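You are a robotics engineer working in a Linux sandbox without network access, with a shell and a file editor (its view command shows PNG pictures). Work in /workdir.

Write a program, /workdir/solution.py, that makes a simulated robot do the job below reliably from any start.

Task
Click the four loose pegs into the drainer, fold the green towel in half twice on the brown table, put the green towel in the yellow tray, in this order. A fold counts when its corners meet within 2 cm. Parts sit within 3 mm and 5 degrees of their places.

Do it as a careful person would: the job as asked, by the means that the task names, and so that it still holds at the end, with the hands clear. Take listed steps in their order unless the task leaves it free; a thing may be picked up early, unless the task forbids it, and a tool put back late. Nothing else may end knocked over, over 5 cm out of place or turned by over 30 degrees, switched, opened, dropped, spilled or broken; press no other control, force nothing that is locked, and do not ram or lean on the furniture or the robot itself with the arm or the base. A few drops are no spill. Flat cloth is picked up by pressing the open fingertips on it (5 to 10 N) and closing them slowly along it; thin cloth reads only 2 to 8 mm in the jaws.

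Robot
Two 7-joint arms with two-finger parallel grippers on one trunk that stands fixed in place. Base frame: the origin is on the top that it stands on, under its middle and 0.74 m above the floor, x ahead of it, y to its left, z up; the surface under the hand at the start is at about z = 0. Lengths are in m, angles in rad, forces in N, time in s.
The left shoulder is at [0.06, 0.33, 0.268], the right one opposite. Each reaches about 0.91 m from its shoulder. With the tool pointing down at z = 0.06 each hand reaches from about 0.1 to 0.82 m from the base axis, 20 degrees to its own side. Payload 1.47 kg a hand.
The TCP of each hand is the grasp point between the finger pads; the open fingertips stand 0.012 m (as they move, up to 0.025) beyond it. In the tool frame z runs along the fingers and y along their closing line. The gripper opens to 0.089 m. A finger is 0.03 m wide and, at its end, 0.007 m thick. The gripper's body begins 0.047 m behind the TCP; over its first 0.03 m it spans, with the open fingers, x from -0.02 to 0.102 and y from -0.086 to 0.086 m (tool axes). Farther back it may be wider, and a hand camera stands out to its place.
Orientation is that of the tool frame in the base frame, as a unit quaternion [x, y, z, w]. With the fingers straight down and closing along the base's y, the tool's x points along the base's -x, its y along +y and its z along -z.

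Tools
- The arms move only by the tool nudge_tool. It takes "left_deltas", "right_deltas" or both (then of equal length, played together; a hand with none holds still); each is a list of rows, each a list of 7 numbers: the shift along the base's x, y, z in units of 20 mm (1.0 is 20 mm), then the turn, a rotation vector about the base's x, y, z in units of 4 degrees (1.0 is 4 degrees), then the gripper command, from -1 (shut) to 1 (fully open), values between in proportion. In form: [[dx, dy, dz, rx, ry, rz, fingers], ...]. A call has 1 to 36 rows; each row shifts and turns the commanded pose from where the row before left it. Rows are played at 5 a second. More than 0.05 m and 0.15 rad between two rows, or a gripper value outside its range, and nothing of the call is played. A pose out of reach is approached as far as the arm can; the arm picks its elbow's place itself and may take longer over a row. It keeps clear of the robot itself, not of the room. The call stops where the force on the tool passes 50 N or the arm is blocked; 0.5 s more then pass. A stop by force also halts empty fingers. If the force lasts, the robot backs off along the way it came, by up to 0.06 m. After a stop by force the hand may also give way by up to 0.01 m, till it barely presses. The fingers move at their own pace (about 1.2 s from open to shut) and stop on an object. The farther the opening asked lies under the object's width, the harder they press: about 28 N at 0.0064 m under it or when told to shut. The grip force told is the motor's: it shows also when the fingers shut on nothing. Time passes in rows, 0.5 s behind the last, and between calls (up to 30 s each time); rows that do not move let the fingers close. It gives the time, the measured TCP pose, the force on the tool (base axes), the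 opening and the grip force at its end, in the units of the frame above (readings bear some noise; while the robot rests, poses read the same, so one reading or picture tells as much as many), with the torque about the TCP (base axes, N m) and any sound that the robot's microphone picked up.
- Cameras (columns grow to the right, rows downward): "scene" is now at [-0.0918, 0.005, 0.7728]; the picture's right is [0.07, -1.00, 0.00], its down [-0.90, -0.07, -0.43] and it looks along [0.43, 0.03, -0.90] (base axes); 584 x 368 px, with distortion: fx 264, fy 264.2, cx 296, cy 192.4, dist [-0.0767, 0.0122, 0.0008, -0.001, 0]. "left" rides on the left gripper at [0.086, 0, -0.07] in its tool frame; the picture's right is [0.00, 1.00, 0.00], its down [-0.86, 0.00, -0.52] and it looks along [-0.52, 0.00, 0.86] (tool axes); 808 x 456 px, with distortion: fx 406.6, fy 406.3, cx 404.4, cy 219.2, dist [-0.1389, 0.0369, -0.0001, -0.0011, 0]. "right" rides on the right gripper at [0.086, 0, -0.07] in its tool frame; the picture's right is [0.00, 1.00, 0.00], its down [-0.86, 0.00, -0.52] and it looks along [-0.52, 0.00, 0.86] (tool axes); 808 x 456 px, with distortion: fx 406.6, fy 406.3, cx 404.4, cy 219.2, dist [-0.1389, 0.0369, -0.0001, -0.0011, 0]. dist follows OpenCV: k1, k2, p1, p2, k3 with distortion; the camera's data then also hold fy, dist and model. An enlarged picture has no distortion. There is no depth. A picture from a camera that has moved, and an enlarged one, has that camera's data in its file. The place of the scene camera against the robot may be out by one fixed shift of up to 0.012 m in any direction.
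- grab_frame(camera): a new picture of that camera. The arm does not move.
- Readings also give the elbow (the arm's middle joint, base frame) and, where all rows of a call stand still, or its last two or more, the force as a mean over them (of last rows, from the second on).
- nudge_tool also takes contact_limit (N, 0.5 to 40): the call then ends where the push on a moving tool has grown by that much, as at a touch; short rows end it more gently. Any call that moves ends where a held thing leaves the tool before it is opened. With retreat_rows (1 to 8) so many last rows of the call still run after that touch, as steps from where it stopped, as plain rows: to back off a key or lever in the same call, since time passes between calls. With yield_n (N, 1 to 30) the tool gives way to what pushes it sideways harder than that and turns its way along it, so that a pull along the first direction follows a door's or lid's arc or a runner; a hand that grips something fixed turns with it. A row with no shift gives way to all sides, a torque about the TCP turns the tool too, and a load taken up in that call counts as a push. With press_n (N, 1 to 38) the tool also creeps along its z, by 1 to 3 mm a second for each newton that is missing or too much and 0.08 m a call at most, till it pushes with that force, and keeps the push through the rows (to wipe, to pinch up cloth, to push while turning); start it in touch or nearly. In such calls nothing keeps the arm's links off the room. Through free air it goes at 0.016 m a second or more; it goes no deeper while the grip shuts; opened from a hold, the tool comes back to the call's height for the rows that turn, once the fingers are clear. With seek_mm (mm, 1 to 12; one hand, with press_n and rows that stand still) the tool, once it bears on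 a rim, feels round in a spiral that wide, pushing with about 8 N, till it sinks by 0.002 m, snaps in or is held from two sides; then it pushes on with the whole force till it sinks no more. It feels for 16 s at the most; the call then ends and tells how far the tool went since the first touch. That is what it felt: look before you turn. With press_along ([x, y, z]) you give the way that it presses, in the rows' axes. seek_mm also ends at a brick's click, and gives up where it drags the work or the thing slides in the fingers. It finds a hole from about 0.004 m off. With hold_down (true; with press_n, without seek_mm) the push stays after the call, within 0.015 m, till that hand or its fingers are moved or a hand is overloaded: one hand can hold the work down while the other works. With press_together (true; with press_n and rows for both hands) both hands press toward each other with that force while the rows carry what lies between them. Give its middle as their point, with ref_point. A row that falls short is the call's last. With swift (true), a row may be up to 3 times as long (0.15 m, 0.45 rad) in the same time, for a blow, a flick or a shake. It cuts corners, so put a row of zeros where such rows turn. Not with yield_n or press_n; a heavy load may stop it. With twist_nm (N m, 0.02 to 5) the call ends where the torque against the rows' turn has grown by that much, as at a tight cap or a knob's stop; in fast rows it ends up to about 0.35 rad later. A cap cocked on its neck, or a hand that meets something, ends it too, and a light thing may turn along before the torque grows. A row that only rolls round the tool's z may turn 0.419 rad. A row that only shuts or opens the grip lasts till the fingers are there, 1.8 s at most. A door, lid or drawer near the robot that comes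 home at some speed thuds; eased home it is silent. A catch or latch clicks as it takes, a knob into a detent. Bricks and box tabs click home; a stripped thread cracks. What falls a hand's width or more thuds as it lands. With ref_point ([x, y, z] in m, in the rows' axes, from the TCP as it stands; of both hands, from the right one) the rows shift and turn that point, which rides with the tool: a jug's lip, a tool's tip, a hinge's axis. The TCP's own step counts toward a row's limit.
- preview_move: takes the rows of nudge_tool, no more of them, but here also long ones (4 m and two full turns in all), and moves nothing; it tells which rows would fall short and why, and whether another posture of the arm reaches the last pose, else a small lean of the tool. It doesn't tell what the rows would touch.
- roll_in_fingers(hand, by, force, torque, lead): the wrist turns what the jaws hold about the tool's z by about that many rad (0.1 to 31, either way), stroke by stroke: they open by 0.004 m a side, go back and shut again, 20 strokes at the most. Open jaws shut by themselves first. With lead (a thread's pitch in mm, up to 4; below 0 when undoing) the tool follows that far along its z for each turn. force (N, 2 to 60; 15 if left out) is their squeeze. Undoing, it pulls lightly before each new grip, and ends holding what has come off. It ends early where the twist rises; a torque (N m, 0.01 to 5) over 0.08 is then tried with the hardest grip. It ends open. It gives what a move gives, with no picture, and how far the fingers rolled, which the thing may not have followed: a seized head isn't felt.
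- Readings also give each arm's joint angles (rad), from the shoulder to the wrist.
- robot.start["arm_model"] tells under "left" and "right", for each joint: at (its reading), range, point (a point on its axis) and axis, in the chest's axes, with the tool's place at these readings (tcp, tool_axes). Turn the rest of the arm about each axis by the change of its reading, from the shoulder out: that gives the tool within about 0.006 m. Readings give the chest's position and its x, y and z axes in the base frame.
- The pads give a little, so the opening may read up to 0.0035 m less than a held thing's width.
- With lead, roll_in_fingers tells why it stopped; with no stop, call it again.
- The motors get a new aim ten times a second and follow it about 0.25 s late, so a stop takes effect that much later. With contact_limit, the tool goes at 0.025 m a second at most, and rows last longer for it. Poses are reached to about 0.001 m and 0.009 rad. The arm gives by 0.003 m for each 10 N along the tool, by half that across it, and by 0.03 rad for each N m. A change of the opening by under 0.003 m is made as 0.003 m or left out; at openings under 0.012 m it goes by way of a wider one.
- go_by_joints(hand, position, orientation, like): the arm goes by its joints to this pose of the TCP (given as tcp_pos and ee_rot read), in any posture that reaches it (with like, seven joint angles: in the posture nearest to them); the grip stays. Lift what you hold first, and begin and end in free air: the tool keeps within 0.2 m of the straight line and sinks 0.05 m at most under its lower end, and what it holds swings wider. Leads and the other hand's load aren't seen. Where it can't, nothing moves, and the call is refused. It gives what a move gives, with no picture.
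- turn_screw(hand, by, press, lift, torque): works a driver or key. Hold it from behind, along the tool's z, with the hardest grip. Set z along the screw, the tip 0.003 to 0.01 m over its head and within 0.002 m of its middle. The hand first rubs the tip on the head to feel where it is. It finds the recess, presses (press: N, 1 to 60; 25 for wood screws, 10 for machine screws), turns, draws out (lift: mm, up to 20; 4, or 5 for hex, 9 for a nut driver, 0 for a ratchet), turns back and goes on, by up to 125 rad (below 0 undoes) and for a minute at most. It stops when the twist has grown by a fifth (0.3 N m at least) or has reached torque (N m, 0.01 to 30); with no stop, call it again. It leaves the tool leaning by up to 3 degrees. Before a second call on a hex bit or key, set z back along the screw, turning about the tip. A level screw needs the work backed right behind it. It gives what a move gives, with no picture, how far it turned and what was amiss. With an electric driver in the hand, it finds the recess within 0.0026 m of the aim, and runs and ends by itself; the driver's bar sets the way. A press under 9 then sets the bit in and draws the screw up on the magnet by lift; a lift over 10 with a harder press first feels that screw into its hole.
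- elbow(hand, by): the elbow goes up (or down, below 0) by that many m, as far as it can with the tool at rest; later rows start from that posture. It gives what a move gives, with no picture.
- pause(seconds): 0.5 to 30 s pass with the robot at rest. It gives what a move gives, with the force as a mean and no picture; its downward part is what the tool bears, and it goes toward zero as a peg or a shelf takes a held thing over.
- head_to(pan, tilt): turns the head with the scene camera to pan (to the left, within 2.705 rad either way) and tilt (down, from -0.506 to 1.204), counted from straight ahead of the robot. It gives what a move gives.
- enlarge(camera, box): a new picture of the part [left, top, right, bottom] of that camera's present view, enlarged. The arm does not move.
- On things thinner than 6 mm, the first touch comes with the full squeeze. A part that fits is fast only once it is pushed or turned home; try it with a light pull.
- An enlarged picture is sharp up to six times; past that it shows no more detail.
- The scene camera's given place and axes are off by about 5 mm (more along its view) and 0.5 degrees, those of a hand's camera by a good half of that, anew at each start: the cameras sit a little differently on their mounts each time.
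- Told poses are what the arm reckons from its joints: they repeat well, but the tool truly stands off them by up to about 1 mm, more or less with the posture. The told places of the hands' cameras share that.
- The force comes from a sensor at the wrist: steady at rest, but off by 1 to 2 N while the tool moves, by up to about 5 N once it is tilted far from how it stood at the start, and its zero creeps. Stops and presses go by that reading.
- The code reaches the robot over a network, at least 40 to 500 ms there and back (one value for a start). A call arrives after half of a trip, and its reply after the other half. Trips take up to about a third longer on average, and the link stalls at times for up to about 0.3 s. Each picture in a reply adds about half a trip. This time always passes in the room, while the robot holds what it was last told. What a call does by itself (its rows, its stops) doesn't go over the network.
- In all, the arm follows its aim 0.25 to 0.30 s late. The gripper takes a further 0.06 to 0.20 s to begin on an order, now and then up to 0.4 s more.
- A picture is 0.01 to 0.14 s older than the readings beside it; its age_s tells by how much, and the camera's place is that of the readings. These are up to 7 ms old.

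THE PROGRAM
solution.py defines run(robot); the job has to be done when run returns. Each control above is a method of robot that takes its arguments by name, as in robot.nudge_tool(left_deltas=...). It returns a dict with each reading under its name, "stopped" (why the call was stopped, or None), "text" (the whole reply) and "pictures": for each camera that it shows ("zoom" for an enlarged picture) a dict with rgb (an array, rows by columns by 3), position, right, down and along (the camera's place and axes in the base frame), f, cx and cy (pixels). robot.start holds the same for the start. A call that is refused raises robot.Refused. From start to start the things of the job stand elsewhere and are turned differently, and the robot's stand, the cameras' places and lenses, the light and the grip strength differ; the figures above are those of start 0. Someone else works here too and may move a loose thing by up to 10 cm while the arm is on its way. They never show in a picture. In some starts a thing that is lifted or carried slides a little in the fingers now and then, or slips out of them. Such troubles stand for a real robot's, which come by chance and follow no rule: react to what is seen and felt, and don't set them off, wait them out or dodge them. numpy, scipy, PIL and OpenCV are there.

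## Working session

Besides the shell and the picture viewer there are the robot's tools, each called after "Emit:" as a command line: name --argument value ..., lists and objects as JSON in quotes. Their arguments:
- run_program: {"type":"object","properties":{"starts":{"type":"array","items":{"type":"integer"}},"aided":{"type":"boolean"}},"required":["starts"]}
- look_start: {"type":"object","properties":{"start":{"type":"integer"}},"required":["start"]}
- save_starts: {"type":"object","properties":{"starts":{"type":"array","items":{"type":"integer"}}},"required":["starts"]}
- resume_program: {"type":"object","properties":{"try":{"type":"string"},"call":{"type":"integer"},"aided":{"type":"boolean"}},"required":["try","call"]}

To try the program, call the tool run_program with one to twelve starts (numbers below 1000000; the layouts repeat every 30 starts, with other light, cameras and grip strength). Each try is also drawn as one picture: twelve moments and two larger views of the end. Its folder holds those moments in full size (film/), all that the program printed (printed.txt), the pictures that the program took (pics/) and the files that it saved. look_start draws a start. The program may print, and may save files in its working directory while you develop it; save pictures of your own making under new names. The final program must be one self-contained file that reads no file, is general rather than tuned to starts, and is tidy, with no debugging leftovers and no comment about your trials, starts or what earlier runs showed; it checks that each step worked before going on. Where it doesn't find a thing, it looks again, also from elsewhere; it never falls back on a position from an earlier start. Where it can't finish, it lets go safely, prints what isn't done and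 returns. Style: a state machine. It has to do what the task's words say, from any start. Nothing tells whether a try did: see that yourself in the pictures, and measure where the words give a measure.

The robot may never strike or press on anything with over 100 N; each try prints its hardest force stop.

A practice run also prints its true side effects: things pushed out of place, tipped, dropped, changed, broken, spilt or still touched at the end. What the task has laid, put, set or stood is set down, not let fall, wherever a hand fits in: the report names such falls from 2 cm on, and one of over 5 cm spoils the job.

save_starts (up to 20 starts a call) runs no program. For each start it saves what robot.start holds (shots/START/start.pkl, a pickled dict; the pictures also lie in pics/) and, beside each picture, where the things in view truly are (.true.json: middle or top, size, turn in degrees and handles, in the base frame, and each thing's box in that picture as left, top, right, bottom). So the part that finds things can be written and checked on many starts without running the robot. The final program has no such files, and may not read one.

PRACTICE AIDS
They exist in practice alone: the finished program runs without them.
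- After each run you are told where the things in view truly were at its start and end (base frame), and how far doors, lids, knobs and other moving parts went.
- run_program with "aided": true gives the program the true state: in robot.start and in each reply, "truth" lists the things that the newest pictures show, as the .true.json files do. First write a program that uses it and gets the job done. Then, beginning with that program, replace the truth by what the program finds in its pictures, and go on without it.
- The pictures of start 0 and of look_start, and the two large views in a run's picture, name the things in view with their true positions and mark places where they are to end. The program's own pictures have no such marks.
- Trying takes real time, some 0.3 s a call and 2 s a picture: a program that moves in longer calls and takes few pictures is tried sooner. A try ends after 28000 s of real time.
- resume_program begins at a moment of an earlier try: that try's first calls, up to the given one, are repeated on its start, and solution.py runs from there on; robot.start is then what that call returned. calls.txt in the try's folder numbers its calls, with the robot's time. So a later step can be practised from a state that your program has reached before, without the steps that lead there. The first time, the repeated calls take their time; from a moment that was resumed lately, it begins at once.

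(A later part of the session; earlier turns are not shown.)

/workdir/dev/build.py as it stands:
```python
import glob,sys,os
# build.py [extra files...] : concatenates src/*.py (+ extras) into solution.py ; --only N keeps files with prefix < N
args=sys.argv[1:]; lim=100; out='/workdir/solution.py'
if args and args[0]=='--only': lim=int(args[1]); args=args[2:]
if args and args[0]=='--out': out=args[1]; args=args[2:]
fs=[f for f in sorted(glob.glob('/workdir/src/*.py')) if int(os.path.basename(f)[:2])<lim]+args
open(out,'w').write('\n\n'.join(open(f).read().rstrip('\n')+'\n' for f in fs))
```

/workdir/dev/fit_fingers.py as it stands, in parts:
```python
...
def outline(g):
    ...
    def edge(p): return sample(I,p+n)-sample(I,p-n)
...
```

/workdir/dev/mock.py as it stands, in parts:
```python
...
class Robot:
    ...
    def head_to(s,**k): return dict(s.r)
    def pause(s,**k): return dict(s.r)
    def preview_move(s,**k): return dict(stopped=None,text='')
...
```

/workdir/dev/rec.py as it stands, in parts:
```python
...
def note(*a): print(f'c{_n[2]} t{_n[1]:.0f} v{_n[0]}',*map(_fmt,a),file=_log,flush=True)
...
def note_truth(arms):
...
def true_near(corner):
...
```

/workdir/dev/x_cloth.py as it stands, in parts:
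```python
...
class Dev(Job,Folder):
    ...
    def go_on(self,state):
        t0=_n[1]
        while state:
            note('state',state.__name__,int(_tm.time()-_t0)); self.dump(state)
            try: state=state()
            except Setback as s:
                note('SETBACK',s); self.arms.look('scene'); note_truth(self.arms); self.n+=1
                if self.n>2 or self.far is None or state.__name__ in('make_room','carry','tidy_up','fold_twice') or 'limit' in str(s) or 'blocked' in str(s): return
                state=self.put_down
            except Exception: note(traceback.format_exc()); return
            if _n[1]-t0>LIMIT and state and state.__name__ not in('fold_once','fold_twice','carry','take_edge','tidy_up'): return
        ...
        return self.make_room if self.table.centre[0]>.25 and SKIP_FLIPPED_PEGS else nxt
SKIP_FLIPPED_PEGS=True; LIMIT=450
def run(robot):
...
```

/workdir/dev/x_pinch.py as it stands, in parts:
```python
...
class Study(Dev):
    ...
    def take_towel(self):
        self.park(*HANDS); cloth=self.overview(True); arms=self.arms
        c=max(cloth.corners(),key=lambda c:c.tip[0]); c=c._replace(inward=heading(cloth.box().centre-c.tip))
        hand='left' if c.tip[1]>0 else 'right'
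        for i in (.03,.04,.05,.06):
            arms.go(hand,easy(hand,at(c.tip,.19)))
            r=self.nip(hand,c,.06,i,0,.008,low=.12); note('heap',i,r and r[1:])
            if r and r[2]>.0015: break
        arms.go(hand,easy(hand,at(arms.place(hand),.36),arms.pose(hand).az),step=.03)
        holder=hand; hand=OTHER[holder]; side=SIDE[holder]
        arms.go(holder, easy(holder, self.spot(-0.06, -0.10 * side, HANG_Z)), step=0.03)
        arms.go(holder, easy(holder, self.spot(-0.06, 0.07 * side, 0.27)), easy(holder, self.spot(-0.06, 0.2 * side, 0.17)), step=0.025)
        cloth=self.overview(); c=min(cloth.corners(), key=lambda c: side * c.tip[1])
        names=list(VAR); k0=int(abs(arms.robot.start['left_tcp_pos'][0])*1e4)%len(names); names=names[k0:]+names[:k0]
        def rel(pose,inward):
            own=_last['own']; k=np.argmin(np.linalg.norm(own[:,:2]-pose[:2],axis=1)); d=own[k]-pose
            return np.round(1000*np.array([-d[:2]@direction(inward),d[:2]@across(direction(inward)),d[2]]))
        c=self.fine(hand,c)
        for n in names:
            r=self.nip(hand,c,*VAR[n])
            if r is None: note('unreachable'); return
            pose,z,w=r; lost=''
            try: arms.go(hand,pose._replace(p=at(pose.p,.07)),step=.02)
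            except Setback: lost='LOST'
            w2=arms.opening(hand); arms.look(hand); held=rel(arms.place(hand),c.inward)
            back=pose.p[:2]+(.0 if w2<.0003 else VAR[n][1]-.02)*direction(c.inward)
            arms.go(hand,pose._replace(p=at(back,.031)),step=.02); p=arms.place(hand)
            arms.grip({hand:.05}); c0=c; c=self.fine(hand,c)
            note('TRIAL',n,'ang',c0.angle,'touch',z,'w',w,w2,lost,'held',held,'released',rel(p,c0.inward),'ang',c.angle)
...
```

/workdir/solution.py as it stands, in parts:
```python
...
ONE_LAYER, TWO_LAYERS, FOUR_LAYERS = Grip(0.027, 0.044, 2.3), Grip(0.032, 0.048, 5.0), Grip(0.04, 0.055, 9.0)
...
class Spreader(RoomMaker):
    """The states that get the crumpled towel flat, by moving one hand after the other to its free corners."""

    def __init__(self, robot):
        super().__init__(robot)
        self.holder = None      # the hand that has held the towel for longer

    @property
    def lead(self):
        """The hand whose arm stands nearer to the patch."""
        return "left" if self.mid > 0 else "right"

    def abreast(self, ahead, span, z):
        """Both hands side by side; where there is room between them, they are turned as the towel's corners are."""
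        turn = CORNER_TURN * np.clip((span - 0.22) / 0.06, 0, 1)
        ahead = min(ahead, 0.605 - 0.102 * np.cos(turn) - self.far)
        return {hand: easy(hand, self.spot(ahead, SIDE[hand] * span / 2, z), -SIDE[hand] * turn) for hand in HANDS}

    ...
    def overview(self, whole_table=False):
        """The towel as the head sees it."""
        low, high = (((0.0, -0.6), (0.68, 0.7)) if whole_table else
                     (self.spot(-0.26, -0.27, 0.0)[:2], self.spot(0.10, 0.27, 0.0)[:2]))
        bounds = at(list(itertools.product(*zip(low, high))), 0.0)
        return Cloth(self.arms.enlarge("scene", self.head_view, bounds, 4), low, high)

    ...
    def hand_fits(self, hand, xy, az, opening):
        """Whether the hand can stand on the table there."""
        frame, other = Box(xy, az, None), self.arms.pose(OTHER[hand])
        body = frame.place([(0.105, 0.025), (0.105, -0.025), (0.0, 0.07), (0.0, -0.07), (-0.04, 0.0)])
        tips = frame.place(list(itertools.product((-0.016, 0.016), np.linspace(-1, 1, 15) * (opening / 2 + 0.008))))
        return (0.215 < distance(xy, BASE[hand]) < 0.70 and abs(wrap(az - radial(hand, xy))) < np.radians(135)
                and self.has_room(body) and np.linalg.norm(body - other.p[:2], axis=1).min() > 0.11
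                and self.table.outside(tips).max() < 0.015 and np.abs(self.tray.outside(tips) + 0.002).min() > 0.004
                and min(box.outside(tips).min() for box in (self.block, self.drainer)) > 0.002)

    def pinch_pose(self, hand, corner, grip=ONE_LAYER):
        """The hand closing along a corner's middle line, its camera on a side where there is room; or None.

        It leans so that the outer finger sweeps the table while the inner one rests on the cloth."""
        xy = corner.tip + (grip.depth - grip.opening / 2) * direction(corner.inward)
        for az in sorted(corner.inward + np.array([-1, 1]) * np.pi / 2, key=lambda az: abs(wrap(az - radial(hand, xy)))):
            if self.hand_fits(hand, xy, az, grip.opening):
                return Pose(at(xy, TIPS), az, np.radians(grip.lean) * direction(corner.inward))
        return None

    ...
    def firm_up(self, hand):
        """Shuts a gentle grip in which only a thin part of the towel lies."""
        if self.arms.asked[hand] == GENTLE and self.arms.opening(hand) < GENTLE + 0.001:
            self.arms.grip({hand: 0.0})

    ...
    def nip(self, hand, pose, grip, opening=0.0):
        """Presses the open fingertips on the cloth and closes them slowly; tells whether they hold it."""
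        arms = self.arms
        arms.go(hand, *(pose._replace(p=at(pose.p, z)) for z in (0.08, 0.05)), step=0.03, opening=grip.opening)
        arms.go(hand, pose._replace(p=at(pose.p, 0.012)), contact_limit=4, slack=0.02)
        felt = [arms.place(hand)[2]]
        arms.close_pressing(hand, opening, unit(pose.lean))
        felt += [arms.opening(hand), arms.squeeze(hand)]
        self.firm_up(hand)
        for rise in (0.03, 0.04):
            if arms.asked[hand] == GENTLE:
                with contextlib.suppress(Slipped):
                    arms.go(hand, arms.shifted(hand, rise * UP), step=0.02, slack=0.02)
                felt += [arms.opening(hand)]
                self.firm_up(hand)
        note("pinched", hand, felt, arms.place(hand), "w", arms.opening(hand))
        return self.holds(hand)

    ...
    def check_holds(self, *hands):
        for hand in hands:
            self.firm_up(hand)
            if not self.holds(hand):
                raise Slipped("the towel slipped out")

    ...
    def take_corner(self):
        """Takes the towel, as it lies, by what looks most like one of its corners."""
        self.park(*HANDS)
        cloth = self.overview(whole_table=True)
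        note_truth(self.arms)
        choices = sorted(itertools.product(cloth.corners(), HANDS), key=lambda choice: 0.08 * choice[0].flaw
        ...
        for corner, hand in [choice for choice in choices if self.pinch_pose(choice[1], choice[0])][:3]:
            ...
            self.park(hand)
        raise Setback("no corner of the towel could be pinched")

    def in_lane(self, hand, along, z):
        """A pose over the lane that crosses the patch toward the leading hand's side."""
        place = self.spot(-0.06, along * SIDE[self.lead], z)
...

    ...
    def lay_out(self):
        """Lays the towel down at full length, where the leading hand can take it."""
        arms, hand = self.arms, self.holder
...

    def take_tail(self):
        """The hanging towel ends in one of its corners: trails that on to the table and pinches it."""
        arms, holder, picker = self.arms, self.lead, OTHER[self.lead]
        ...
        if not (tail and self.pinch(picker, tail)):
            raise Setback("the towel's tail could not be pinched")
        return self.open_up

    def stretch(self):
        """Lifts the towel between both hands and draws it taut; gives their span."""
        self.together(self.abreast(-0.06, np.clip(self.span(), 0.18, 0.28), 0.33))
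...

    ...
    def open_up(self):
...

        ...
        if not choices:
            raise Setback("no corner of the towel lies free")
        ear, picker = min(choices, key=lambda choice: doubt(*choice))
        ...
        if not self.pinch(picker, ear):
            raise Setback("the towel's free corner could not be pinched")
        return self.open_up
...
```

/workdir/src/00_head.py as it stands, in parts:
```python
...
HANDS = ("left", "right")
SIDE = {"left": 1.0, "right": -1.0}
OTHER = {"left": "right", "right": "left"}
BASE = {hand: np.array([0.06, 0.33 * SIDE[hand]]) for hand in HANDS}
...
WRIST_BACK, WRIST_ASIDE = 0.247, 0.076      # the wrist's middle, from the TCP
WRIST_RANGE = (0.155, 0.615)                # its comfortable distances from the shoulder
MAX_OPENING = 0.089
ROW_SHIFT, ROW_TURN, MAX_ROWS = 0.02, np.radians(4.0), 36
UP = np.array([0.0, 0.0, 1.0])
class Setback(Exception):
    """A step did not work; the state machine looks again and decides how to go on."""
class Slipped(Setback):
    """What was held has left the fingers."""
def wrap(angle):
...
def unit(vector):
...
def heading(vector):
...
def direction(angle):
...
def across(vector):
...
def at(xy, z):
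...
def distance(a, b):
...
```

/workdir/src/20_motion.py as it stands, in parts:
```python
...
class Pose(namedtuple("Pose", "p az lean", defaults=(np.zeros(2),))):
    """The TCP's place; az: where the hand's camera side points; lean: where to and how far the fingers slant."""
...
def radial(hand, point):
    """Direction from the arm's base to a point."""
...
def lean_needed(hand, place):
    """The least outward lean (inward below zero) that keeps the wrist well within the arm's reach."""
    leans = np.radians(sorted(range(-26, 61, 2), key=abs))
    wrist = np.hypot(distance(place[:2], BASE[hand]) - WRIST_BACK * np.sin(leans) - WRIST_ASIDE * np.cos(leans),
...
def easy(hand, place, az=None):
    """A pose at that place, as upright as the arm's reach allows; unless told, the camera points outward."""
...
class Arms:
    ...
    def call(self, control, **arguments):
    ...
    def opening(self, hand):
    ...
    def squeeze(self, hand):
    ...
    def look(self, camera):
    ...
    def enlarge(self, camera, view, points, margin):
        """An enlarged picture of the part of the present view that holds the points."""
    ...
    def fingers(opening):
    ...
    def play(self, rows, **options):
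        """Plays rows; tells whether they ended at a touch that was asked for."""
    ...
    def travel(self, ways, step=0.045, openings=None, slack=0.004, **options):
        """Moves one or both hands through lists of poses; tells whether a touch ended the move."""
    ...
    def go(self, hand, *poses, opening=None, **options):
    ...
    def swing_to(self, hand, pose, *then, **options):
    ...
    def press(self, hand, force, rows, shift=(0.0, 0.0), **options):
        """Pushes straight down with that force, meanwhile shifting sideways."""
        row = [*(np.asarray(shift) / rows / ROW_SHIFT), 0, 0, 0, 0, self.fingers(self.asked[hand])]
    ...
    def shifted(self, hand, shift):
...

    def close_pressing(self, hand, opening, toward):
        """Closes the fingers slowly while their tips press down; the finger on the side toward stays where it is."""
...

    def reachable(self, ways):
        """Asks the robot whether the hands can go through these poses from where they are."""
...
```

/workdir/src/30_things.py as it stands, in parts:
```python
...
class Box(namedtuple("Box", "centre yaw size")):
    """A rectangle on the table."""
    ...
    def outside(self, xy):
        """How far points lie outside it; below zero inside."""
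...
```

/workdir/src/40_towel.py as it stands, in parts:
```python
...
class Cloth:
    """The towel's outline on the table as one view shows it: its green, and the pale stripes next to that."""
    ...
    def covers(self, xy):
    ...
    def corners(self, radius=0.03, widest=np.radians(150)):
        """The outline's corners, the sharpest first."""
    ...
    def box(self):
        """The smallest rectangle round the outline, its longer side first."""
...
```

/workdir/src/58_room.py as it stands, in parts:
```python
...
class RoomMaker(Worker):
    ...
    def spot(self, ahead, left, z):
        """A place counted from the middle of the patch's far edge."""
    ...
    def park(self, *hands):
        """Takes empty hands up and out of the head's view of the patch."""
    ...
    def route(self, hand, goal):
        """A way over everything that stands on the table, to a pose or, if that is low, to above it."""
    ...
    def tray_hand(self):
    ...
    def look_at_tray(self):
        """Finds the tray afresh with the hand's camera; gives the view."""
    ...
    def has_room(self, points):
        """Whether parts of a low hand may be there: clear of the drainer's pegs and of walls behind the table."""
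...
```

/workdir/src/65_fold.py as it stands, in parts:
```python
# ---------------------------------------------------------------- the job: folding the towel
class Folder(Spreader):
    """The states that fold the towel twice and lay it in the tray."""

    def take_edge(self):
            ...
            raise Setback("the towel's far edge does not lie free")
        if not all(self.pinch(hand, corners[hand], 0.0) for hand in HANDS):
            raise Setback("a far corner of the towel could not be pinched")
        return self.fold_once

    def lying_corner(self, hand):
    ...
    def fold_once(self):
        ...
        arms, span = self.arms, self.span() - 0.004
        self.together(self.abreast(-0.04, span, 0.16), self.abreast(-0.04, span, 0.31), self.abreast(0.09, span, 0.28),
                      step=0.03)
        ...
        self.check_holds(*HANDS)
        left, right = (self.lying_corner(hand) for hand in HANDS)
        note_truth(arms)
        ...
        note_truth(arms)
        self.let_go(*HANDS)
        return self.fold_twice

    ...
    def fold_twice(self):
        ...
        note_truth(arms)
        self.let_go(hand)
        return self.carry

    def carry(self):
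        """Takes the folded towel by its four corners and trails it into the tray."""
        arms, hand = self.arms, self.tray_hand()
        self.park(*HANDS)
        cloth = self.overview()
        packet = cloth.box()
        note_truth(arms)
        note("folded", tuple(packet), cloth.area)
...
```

View /workdir/view/a.png

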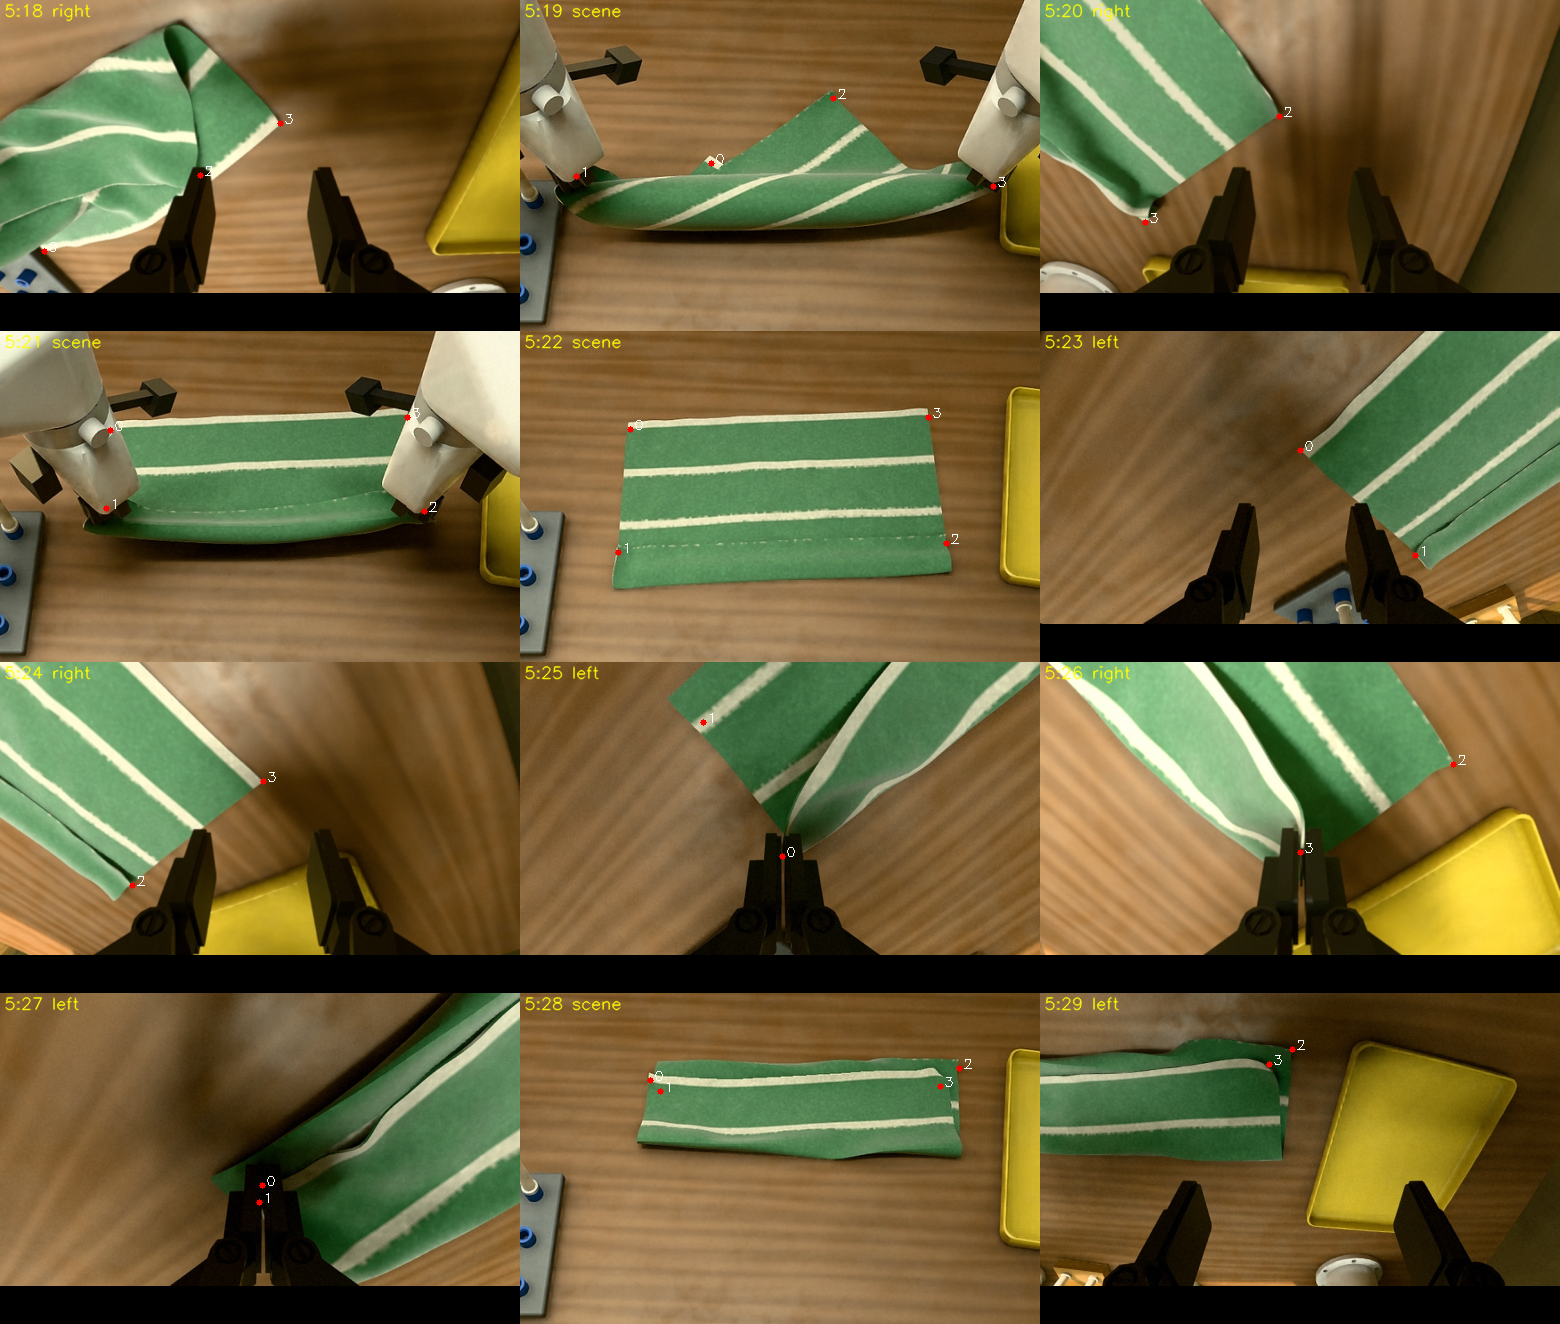

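```bash
cd /workdir
python - <<'E'
import re
def sub(f,a,b):
    s=open(f).read(); assert s.count(a)==1,(f,a,s.count(a)); open(f,'w').write(s.replace(a,b))
sub('src/00_head.py','WRIST_RANGE = (0.155, 0.615) ','WRIST_RANGE = (0.21, 0.615)  ')
sub('src/20_motion.py','range(-26, 61, 2)','range(-36, 61, 2)')
s=open('src/20_motion.py').read()
a=s.index('    def close_pressing'); b=s.index('    def reachable')
s=s[:a]+'''    def ease_fingers(self, towards, widths, **options):
        """Takes the fingers slowly through these openings; the finger on the side toward stays where it is."""
        self.asked.update({hand: widths[-1] for hand in towards})
        self.play({hand: [[*(toward * (before - width) / 2 / ROW_SHIFT), 0, 0, 0, 0, self.fingers(width)]
                          for before, width in zip([widths[0], *widths], widths)]
                   for hand, toward in towards.items()}, **options)

    def raise_elbows(self):
        """Brings an elbow that has drifted to the side, where there may be a wall, back over its arm."""
        for hand in HANDS:
            aside = across(direction(radial(hand, self.place(hand)))) @ (self.reading[hand + "_elbow"][:2] - BASE[hand])
            if abs(aside) > 0.08 and self.place(hand)[2] > 0.1:
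                was = np.array(self.reading[hand + "_elbow"])
                self.call("elbow", hand=hand, by=0.25)
                note("elbow", hand, aside, was, np.array(self.reading[hand + "_elbow"]), self.place(hand))

'''+s[b:]
open('src/20_motion.py','w').write(s)
E
cat > src/60_spread.py <<'E'
# ---------------------------------------------------------------- the job: spreading the towel
TOWEL = np.array([0.37, 0.26])
TIPS = 0.025                # the shut fingertips stand this far below the TCP
HOVER_Z, HANG_Z = 0.12, 0.475
Grip = namedtuple("Grip", "depth opening lean anchored", defaults=(1.0,))     # depth: from the cloth's edge to the inner finger
GENTLE = 0.007              # the opening that holds a bunch of layers without knotting them
CORNER_TURN = np.radians(45)
MAST = Box(np.zeros(2), 0.0, np.array([0.15, 0.08]))
ROUGH = [Grip(0.045, 0.05, 2.0, 0.0), Grip(0.04, 0.052, 4.0)]
DEEP = Grip(0.05, 0.06, 6.0)


class Spreader(RoomMaker):
    """The states that get the crumpled towel flat, by moving one hand after the other to its free corners."""

    def __init__(self, robot):
        super().__init__(robot)
        self.holder = None      # the hand that has held the towel for longer

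    @property
    def lead(self):
        """The hand whose arm stands nearer to the patch."""
        return "left" if self.mid > 0 else "right"

    def abreast(self, ahead, span, z):
        """Both hands side by side; where there is room between them, they are turned as the towel's corners are."""
        turn = CORNER_TURN * np.clip((span - 0.22) / 0.06, 0, 1)
        ahead = min(ahead, 0.605 - 0.102 * np.cos(turn) - self.far)
        poses = {hand: easy(hand, self.spot(ahead, SIDE[hand] * span / 2, z), -SIDE[hand] * turn) for hand in HANDS}
        return {hand: pose._replace(p=pose.p - at(TIPS * pose.lean, 0.0)) for hand, pose in poses.items()}

    def together(self, *stages, **options):
        self.arms.raise_elbows()
        return self.arms.travel({hand: [stage[hand] for stage in stages] for hand in HANDS}, **options)

    def span(self):
        return distance(*(self.arms.place(hand) for hand in HANDS))

    def overview(self, whole_table=False):
        """The towel as the head sees it."""
        low, high = (((0.0, -0.6), (0.68, 0.7)) if whole_table else
                     (self.spot(-0.31, -0.27, 0.0)[:2], self.spot(0.10, 0.27, 0.0)[:2]))
        bounds = at(list(itertools.product(*zip(low, high))), 0.0)
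        return Cloth(self.arms.enlarge("scene", self.head_view, bounds, 4), low, high)

    def close_look(self, hand, near, reach=0.09):
        return Cloth(self.arms.look(hand), near - reach, near + reach, 0.001)

    # pinching
    def hand_fits(self, hand, xy, az, opening):
        """Whether the hand can stand on the table there."""
        frame, other = Box(xy, az, None), self.arms.pose(OTHER[hand])
        body = frame.place([(0.105, 0.025), (0.105, -0.025), (0.0, 0.07), (0.0, -0.07), (-0.04, 0.0)])
        tips = frame.place(list(itertools.product((-0.016, 0.016), np.linspace(-1, 1, 15) * (opening / 2 + 0.008))))
        return (0.215 < distance(xy, BASE[hand]) < 0.70 and abs(wrap(az - radial(hand, xy))) < np.radians(135)
                and self.has_room(body) and MAST.outside(body).min() > 0.02
                and min(np.linalg.norm(body - point[:2], axis=1).min() for point in (other.p, BASE[OTHER[hand]])) > 0.11
                and self.table.outside(tips).max() < 0.015 and np.abs(self.tray.outside(tips) + 0.002).min() > 0.004
                and min(box.outside(tips).min() for box in (self.block, self.drainer)) > 0.002)

    def pinch_pose(self, hand, corner, grip=DEEP):
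        """The hand closing along a corner's middle line, its camera on a side where there is room; or None.

        It leans so that the outer finger sweeps the table while the inner one rests on the cloth."""
        xy = corner.tip + (grip.depth - grip.opening / 2) * direction(corner.inward)
        for az in sorted(corner.inward + np.array([-1, 1]) * np.pi / 2, key=lambda az: abs(wrap(az - radial(hand, xy)))):
            if self.hand_fits(hand, xy, az, grip.opening):
                return Pose(at(xy, TIPS), az, np.radians(grip.lean) * direction(corner.inward))
        return None

    def holds(self, hand):
        return self.arms.asked[hand] < 0.02 and self.arms.opening(hand) > 0.0012

    def firm_up(self, hand):
        """Shuts a gentle grip in which only a thin part of the towel lies."""
        if self.arms.asked[hand] == GENTLE and self.arms.opening(hand) < GENTLE + 0.001:
            self.arms.grip({hand: 0.0})

    def let_go(self, *hands):
        self.arms.grip({hand: 0.05 for hand in hands})

    def set_down(self, towards):
        """Opens hands that rest on the towel, keeping still the finger on the side where the towel lies."""
        self.arms.ease_fingers(towards, np.linspace(0.005, 0.054, 8))

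    def hover(self, hand, pose, opening):
        way = self.route(hand, pose) if distance(self.arms.place(hand)[:2], pose.p[:2]) > 0.05 else []
        self.arms.go(hand, *way, pose._replace(p=at(pose.p, HOVER_Z)), opening=opening)

    def nip(self, hand, pose, grip, gently=False):
        """Presses the open fingertips on the cloth and closes them slowly; tells whether they hold it."""
        arms = self.arms
        arms.go(hand, *(pose._replace(p=at(pose.p, z)) for z in (0.08, 0.05)), step=0.03, opening=grip.opening)
        arms.go(hand, pose._replace(p=at(pose.p, 0.012)), contact_limit=4, slack=0.02)
        felt = [arms.place(hand)[2]]
        arms.ease_fingers({hand: grip.anchored * unit(pose.lean)}, [*np.arange(grip.opening, 0.0125, -0.005), GENTLE],
                          press_n=8, press_along=[0, 0, -1])
        felt += [arms.opening(hand), arms.squeeze(hand)]
        for rise in (0.005, 0.03, 0.04):
            if arms.asked[hand] == GENTLE:
                with contextlib.suppress(Slipped):
                    arms.go(hand, arms.shifted(hand, rise * UP), step=0.02, slack=0.02)
                felt += [arms.opening(hand)]
                self.firm_up(hand) if gently else arms.grip({hand: 0.0})
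        note("pinched", hand, tuple(grip), felt, arms.place(hand), "w", arms.opening(hand))
        return self.holds(hand)

    def pinch(self, hand, corner, grips=None):
        """Pinches a corner of the towel after a close look at it, deeper after a miss; gives the grip, or None."""
        gently = grips is None
        for grip in grips or (ROUGH[np.random.randint(2)], DEEP, DEEP):
            pose = self.pinch_pose(hand, corner, grip)
            if pose is None or not self.arms.reachable({hand: [*self.route(hand, pose), pose]}):
                note("unreachable", hand, pose and tuple(pose), self.arms.reading["text"][:300])
                break
            self.hover(hand, pose, grip.opening)
            near = [c for c in self.close_look(hand, corner.tip).corners()
                    if distance(c.tip, corner.tip) < 0.045 and abs(wrap(c.inward - corner.inward)) < 1.0]
            corner = min(near, key=lambda c: distance(c.tip, corner.tip) + 0.003 * c.flaw, default=None)
            note("corner", hand, corner and tuple(corner), true_near(corner))
            pose = corner and self.pinch_pose(hand, corner, grip)
            if pose is None:
                break
            if self.nip(hand, pose, grip, gently):
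                return grip
            self.let_go(hand)
        return None

    def check_holds(self, *hands):
        for hand in hands:
            self.firm_up(hand)
            if not self.holds(hand):
                raise Slipped("the towel slipped out")

    # states
    def take_corner(self):
        """Takes the towel, as it lies, by what looks most like one of its corners."""
        self.park(*HANDS)
        cloth = self.overview(whole_table=True)
        note_truth(self.arms)
        choices = sorted(itertools.product(cloth.corners(), HANDS), key=lambda choice: 0.08 * choice[0].flaw
                         - 4 * distance(choice[0].tip, cloth.outline.mean(0)) + 0.6 * (choice[1] != self.lead))
        for corner, hand in [choice for choice in choices if self.pinch_pose(choice[1], choice[0])][:4]:
            if self.pinch(hand, corner):
                self.holder = hand
                return self.lift_towel
            self.park(hand)
        raise Setback("no corner of the towel could be pinched")

    def in_lane(self, hand, along, z):
        """A pose over the lane that crosses the patch toward the leading hand's side."""
        place = self.spot(-0.06, along * SIDE[self.lead], z)
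        place[1] = np.clip(place[1], BASE[hand][1] - 0.6, BASE[hand][1] + 0.6)
        return easy(hand, place)

    def lift_towel(self):
        arms, hand = self.arms, self.holder
        start, end = arms.pose(hand), self.in_lane(hand, -0.17, 0.42)
        arms.go(hand, easy(hand, at(start.p + (end.p - start.p) / 3, 0.38), start.az), step=0.025)
        self.check_holds(hand)
        arms.raise_elbows()
        return self.take_tail if hand == self.lead else self.lay_out

    def lay_out(self):
        """Lays the towel down at full length, where the leading hand can take it."""
        arms, hand = self.arms, self.holder
        arms.swing_to(hand, self.in_lane(hand, -0.19, 0.44), step=0.03)
        arms.go(hand, *(self.in_lane(hand, *point) for point in ((-0.09, 0.31), (0.18, 0.11), (0.19, 0.06))), step=0.03)
        self.let_go(hand)
        return self.take_corner

    def take_tail(self):
        """The hanging towel ends in one of its corners: trails that on to the table and pinches it."""
        arms, holder, picker = self.arms, self.lead, OTHER[self.lead]
        arms.swing_to(holder, self.in_lane(holder, -0.19, HANG_Z), step=0.03)
        arms.go(holder, self.in_lane(holder, 0.08, 0.33), self.in_lane(holder, 0.23, 0.21), step=0.03)
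        self.check_holds(holder)
        tails = [c for c in self.overview().corners() if self.pinch_pose(picker, c)]
        note_truth(arms)
        tail = min(tails, key=lambda c: SIDE[holder] * c.tip[1] + 0.006 * c.flaw, default=None)
        if not (tail and self.pinch(picker, tail)):
            raise Setback("the towel's tail could not be pinched")
        return self.open_up

    def stretch(self):
        """Lifts the towel between both hands and draws it taut; gives their span."""
        self.together(self.abreast(-0.06, np.clip(self.span(), 0.18, 0.27), 0.33))
        self.together(self.abreast(-0.06, 0.43, 0.33), contact_limit=2)
        note("stretch", self.span(), [self.arms.opening(h) for h in HANDS])
        self.check_holds(*HANDS)
        return self.span()

    def trail(self, span, hang, *then):
        """Lets the towel's lower part down on the patch, drawing it along so that nothing is tucked under."""
        self.together(self.abreast(-0.03, span, hang + 0.07), self.abreast(0.09, span, hang + 0.055), step=0.03)
        self.together(*(self.abreast(ahead, span, z) for ahead, z in
                        ((0.09, hang + 0.04), (-0.03, hang - 0.02), (-0.17, hang - 0.115), *then)), step=0.025)
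        self.check_holds(*HANDS)

    def ends_straight(self, cloth):
        """Whether the towel's far side, between the hands, is one straight edge."""
        rows = np.abs(cloth.grid.xy[:, 0, 1] - self.mid) < 0.085
        far = np.where(cloth.mask[rows], cloth.grid.xy[rows, :, 0], 0.0).max(1)
        line = np.polyfit(cloth.grid.xy[rows, 0, 1], far, 1)
        bend = np.abs(far - np.polyval(line, cloth.grid.xy[rows, 0, 1])).max()
        note("straight", far.min() - self.far, line[0], bend)
        return far.min() > self.far - 0.05 and abs(line[0]) < 0.3 and bend < 0.012

    def open_up(self):
        """Trails the taut towel on to the patch; unless it is open then, one hand moves to a free corner."""
        span = self.stretch() - 0.01
        self.trail(span, np.interp(span, (0.21, 0.30, 0.39), (0.35, 0.24, 0.225)), (-0.17, 0.11))
        cloth = self.overview()
        note_truth(self.arms)
        note("ears", [tuple(c) for c in cloth.corners() if c.tip[0] > self.far - 0.09])
        if self.ends_straight(cloth) and span > 0.275:
            self.together(self.abreast(-0.21, span, 0.07), self.abreast(-0.225, span, 0.042), step=0.02, slack=0.02)
            self.set_down({hand: SIDE[hand] * -across(direction(self.arms.pose(hand).az)) for hand in HANDS})
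            return self.take_edge
        ears = [c for c in cloth.corners() if abs(wrap(c.inward - np.pi)) < 1.2 and c.tip[0] > self.far - 0.085]

        def doubt(ear, picker):
            due = self.holder if span < 0.365 else "left" if ear.tip[1] > self.mid else "right"
            return 0.012 * ear.flaw - ear.tip[0] + 0.1 * (picker != due)

        choices = [(ear, picker) for ear in ears for picker in HANDS if self.pinch_pose(picker, ear)]
        if not choices:
            raise Setback("no corner of the towel lies free")
        ear, picker = min(choices, key=lambda choice: doubt(*choice))
        self.let_go(picker)
        self.holder = OTHER[picker]
        if not self.pinch(picker, ear):
            raise Setback("the towel's free corner could not be pinched")
        return self.open_up
E
python - <<'E'
def sub(f,a,b):
    s=open(f).read(); assert s.count(a)==1,(f,a,s.count(a)); open(f,'w').write(s.replace(a,b))
f='/workdir/src/65_fold.py'
sub(f,'''class Folder(Spreader):
    """The states that fold the towel twice and lay it in the tray."""
''','''ONE_LAYER, TWO_LAYERS, FOUR_LAYERS = Grip(0.036, 0.05, 3.0), Grip(0.045, 0.06, 5.0), Grip(0.052, 0.066, 8.0)


class Folder(Spreader):
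    """The states that fold the towel twice and lay it in the tray."""

    def far_edge(self, cloth):
        """The corners, by hand, of a whole long edge that lies straight at the patch's far side; or None."""
        found = {hand: [c for c in cloth.corners() if abs(wrap(c.inward + SIDE[hand] * 0.75 * np.pi)) < 0.6
                        and c.tip[0] > self.far - 0.09] for hand in HANDS}
        for left, right in itertools.product(*found.values()):
            line, ahead = np.linspace(left.tip, right.tip, 30)[3:-3], -across(unit(left.tip - right.tip))
            if (abs(distance(left.tip, right.tip) - TOWEL[0] + 0.007) < 0.022
                    and cloth.covers(line - 0.015 * ahead).all() and not cloth.covers(line + 0.02 * ahead).any()):
                return {"left": left, "right": right}
        return None
''')
sub(f,'self.pinch(hand, corners[hand], 0.0)','self.pinch(hand, corners[hand], [ONE_LAYER] * 3)')
s=open(f).read()
a=s.index('        self.together(self.abreast(-0.04, span, 0.16)'); b=s.index('        left, right = (self.lying')
s=s[:a]+'''        self.together(self.abreast(-0.07, span, 0.16), self.abreast(-0.09, span, 0.28), step=0.03)
        self.trail(span, 0.245, (-0.205, 0.10))
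        peering = {hand: pose._replace(lean=np.radians(15) * direction(pose.az))
                   for hand, pose in self.abreast(-0.10, span, 0.11).items()}
        self.together(self.abreast(-0.15, span, 0.115), peering, step=0.02)
'''+s[b:]
open(f,'w').write(s)
sub(f,'''        self.let_go(*HANDS)
        return self.fold_twice''','''        self.set_down({hand: direction(heading(ahead) - SIDE[hand] * 0.75 * np.pi) for hand in HANDS})
        return self.fold_twice''')
sub(f,'''        self.let_go(hand)
        return self.carry''','''        self.set_down({hand: direction(goal.inward)})
        return self.carry''')
sub(f,'''        self.let_go(hand)
        self.park(hand)
''','''        self.set_down({hand: direction(inward + way[-1].az - pose.az)})
        self.park(hand)
''')
sub(f,'''        arms, hand = self.arms, self.tray_hand()
        self.park(*HANDS)
''','''        arms, hand = self.arms, self.tray_hand()
        self.park(OTHER[hand])
        self.look_at_tray()
        self.park(*HANDS)
''')
E
sed -i 's/    def pause(s,\*\*k)/    def elbow(s,**k): return dict(s.r)\n    def pause(s,**k)/' dev/mock.py
sed -i "s/'fold_twice') or 'limit' in str(s) or 'blocked' in str(s): return/'fold_twice'): return/; s/if self.n>2 or/if self.n>4 or/; s/LIMIT=450/LIMIT=520/" dev/x_cloth.py
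python dev/build.py dev/rec.py dev/x_cloth.py; cd /tmp && python /workdir/dev/mock2.py 2>&1 | tail -20
```

```text
take_corner -> lift_towel
lift_towel -> take_tail
lay_out -> take_corner
take_corner -> lift_towel
take_tail -> open_up
open_up -> open_up
open_up -> take_edge
take_edge -> fold_once
fold_once -> fold_twice
fold_twice -> carry
carry -> tidy_up
tidy_up -> None
```

```bash
cd /workdir; cat > dev/ed.py <<'E'
def sub(f,a,b):
    f='/workdir/'+f; s=open(f).read(); assert s.count(a)==1,(f,a,s.count(a)); open(f,'w').write(s.replace(a,b))
def between(f,a,b,new):
    f='/workdir/'+f; s=open(f).read(); assert s.count(a)==1,(f,a,s.count(a)); i=s.index(a); j=s.index(b,i) if b else len(s); open(f,'w').write(s[:i]+new+s[j:])
E
cd dev; python - <<'E'
from ed import *
f='src/60_spread.py'
sub(f,'''        self.holder = None      # the hand that has held the towel for longer
''','''        self.holder = None      # the hand that has held the towel for longer
        self.splay = 0.0        # how far the two hands that hold it turn their cameras toward each other
''')
between(f,'        """Both hands side by side;','        poses = {hand: easy(hand, self.spot(ahead','''        """Both hands side by side, turned toward each other as far as there is room between them."""
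        turn = min(self.splay, np.interp(span, (0.16, 0.28), (0, 1.9)))
        ahead = min(ahead, 0.605 - 0.102 * max(np.cos(turn), 0.6) - self.far)
''')
sub(f,'''        for az in sorted(corner.inward + np.array([-1, 1]) * np.pi / 2, key=lambda az: abs(wrap(az - radial(hand, xy)))):
''','''        handy = radial(hand, xy) - 0.5 * SIDE[hand]
        for az in sorted(corner.inward + np.array([-1, 1]) * np.pi / 2, key=lambda az: abs(wrap(az - handy))):
''')
sub(f,'''            raise Setback("the towel's tail could not be pinched")
''','''            raise Setback("the towel's tail could not be pinched")
        self.splay = CORNER_TURN
''')
sub(f,'''            raise Setback("the towel's free corner could not be pinched")
''','''            raise Setback("the towel's free corner could not be pinched")
        self.splay = np.pi / 2
''')
sub(f,'''            self.together(self.abreast(-0.21, span, 0.07), self.abreast(-0.225, span, 0.042), step=0.02, slack=0.02)
            self.set_down({hand: SIDE[hand] * -across(direction(self.arms.pose(hand).az)) for hand in HANDS})
''','''            self.splay = np.radians(105)
            self.together(self.abreast(-0.21, span, 0.07), self.abreast(-0.225, span, 0.042), step=0.02, slack=0.02)
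            note("laid", [self.arms.place(h) for h in HANDS])
            self.set_down({hand: direction(SIDE[hand] * (np.pi / 2 - self.splay)) for hand in HANDS})
''')
sub('src/65_fold.py','''        return self.fold_once
''','''        self.splay = CORNER_TURN
        return self.fold_once
''')
E
cd ..; python dev/build.py dev/rec.py dev/x_cloth.py; cd /tmp && python /workdir/dev/mock2.py 2>&1 | tail -20
```

```text
take_corner -> lift_towel
lift_towel -> take_tail
lay_out -> take_corner
take_corner -> lift_towel
take_tail -> open_up
open_up -> open_up
open_up -> take_edge
take_edge -> fold_once
fold_once -> fold_twice
fold_twice -> carry
carry -> tidy_up
tidy_up -> None
```

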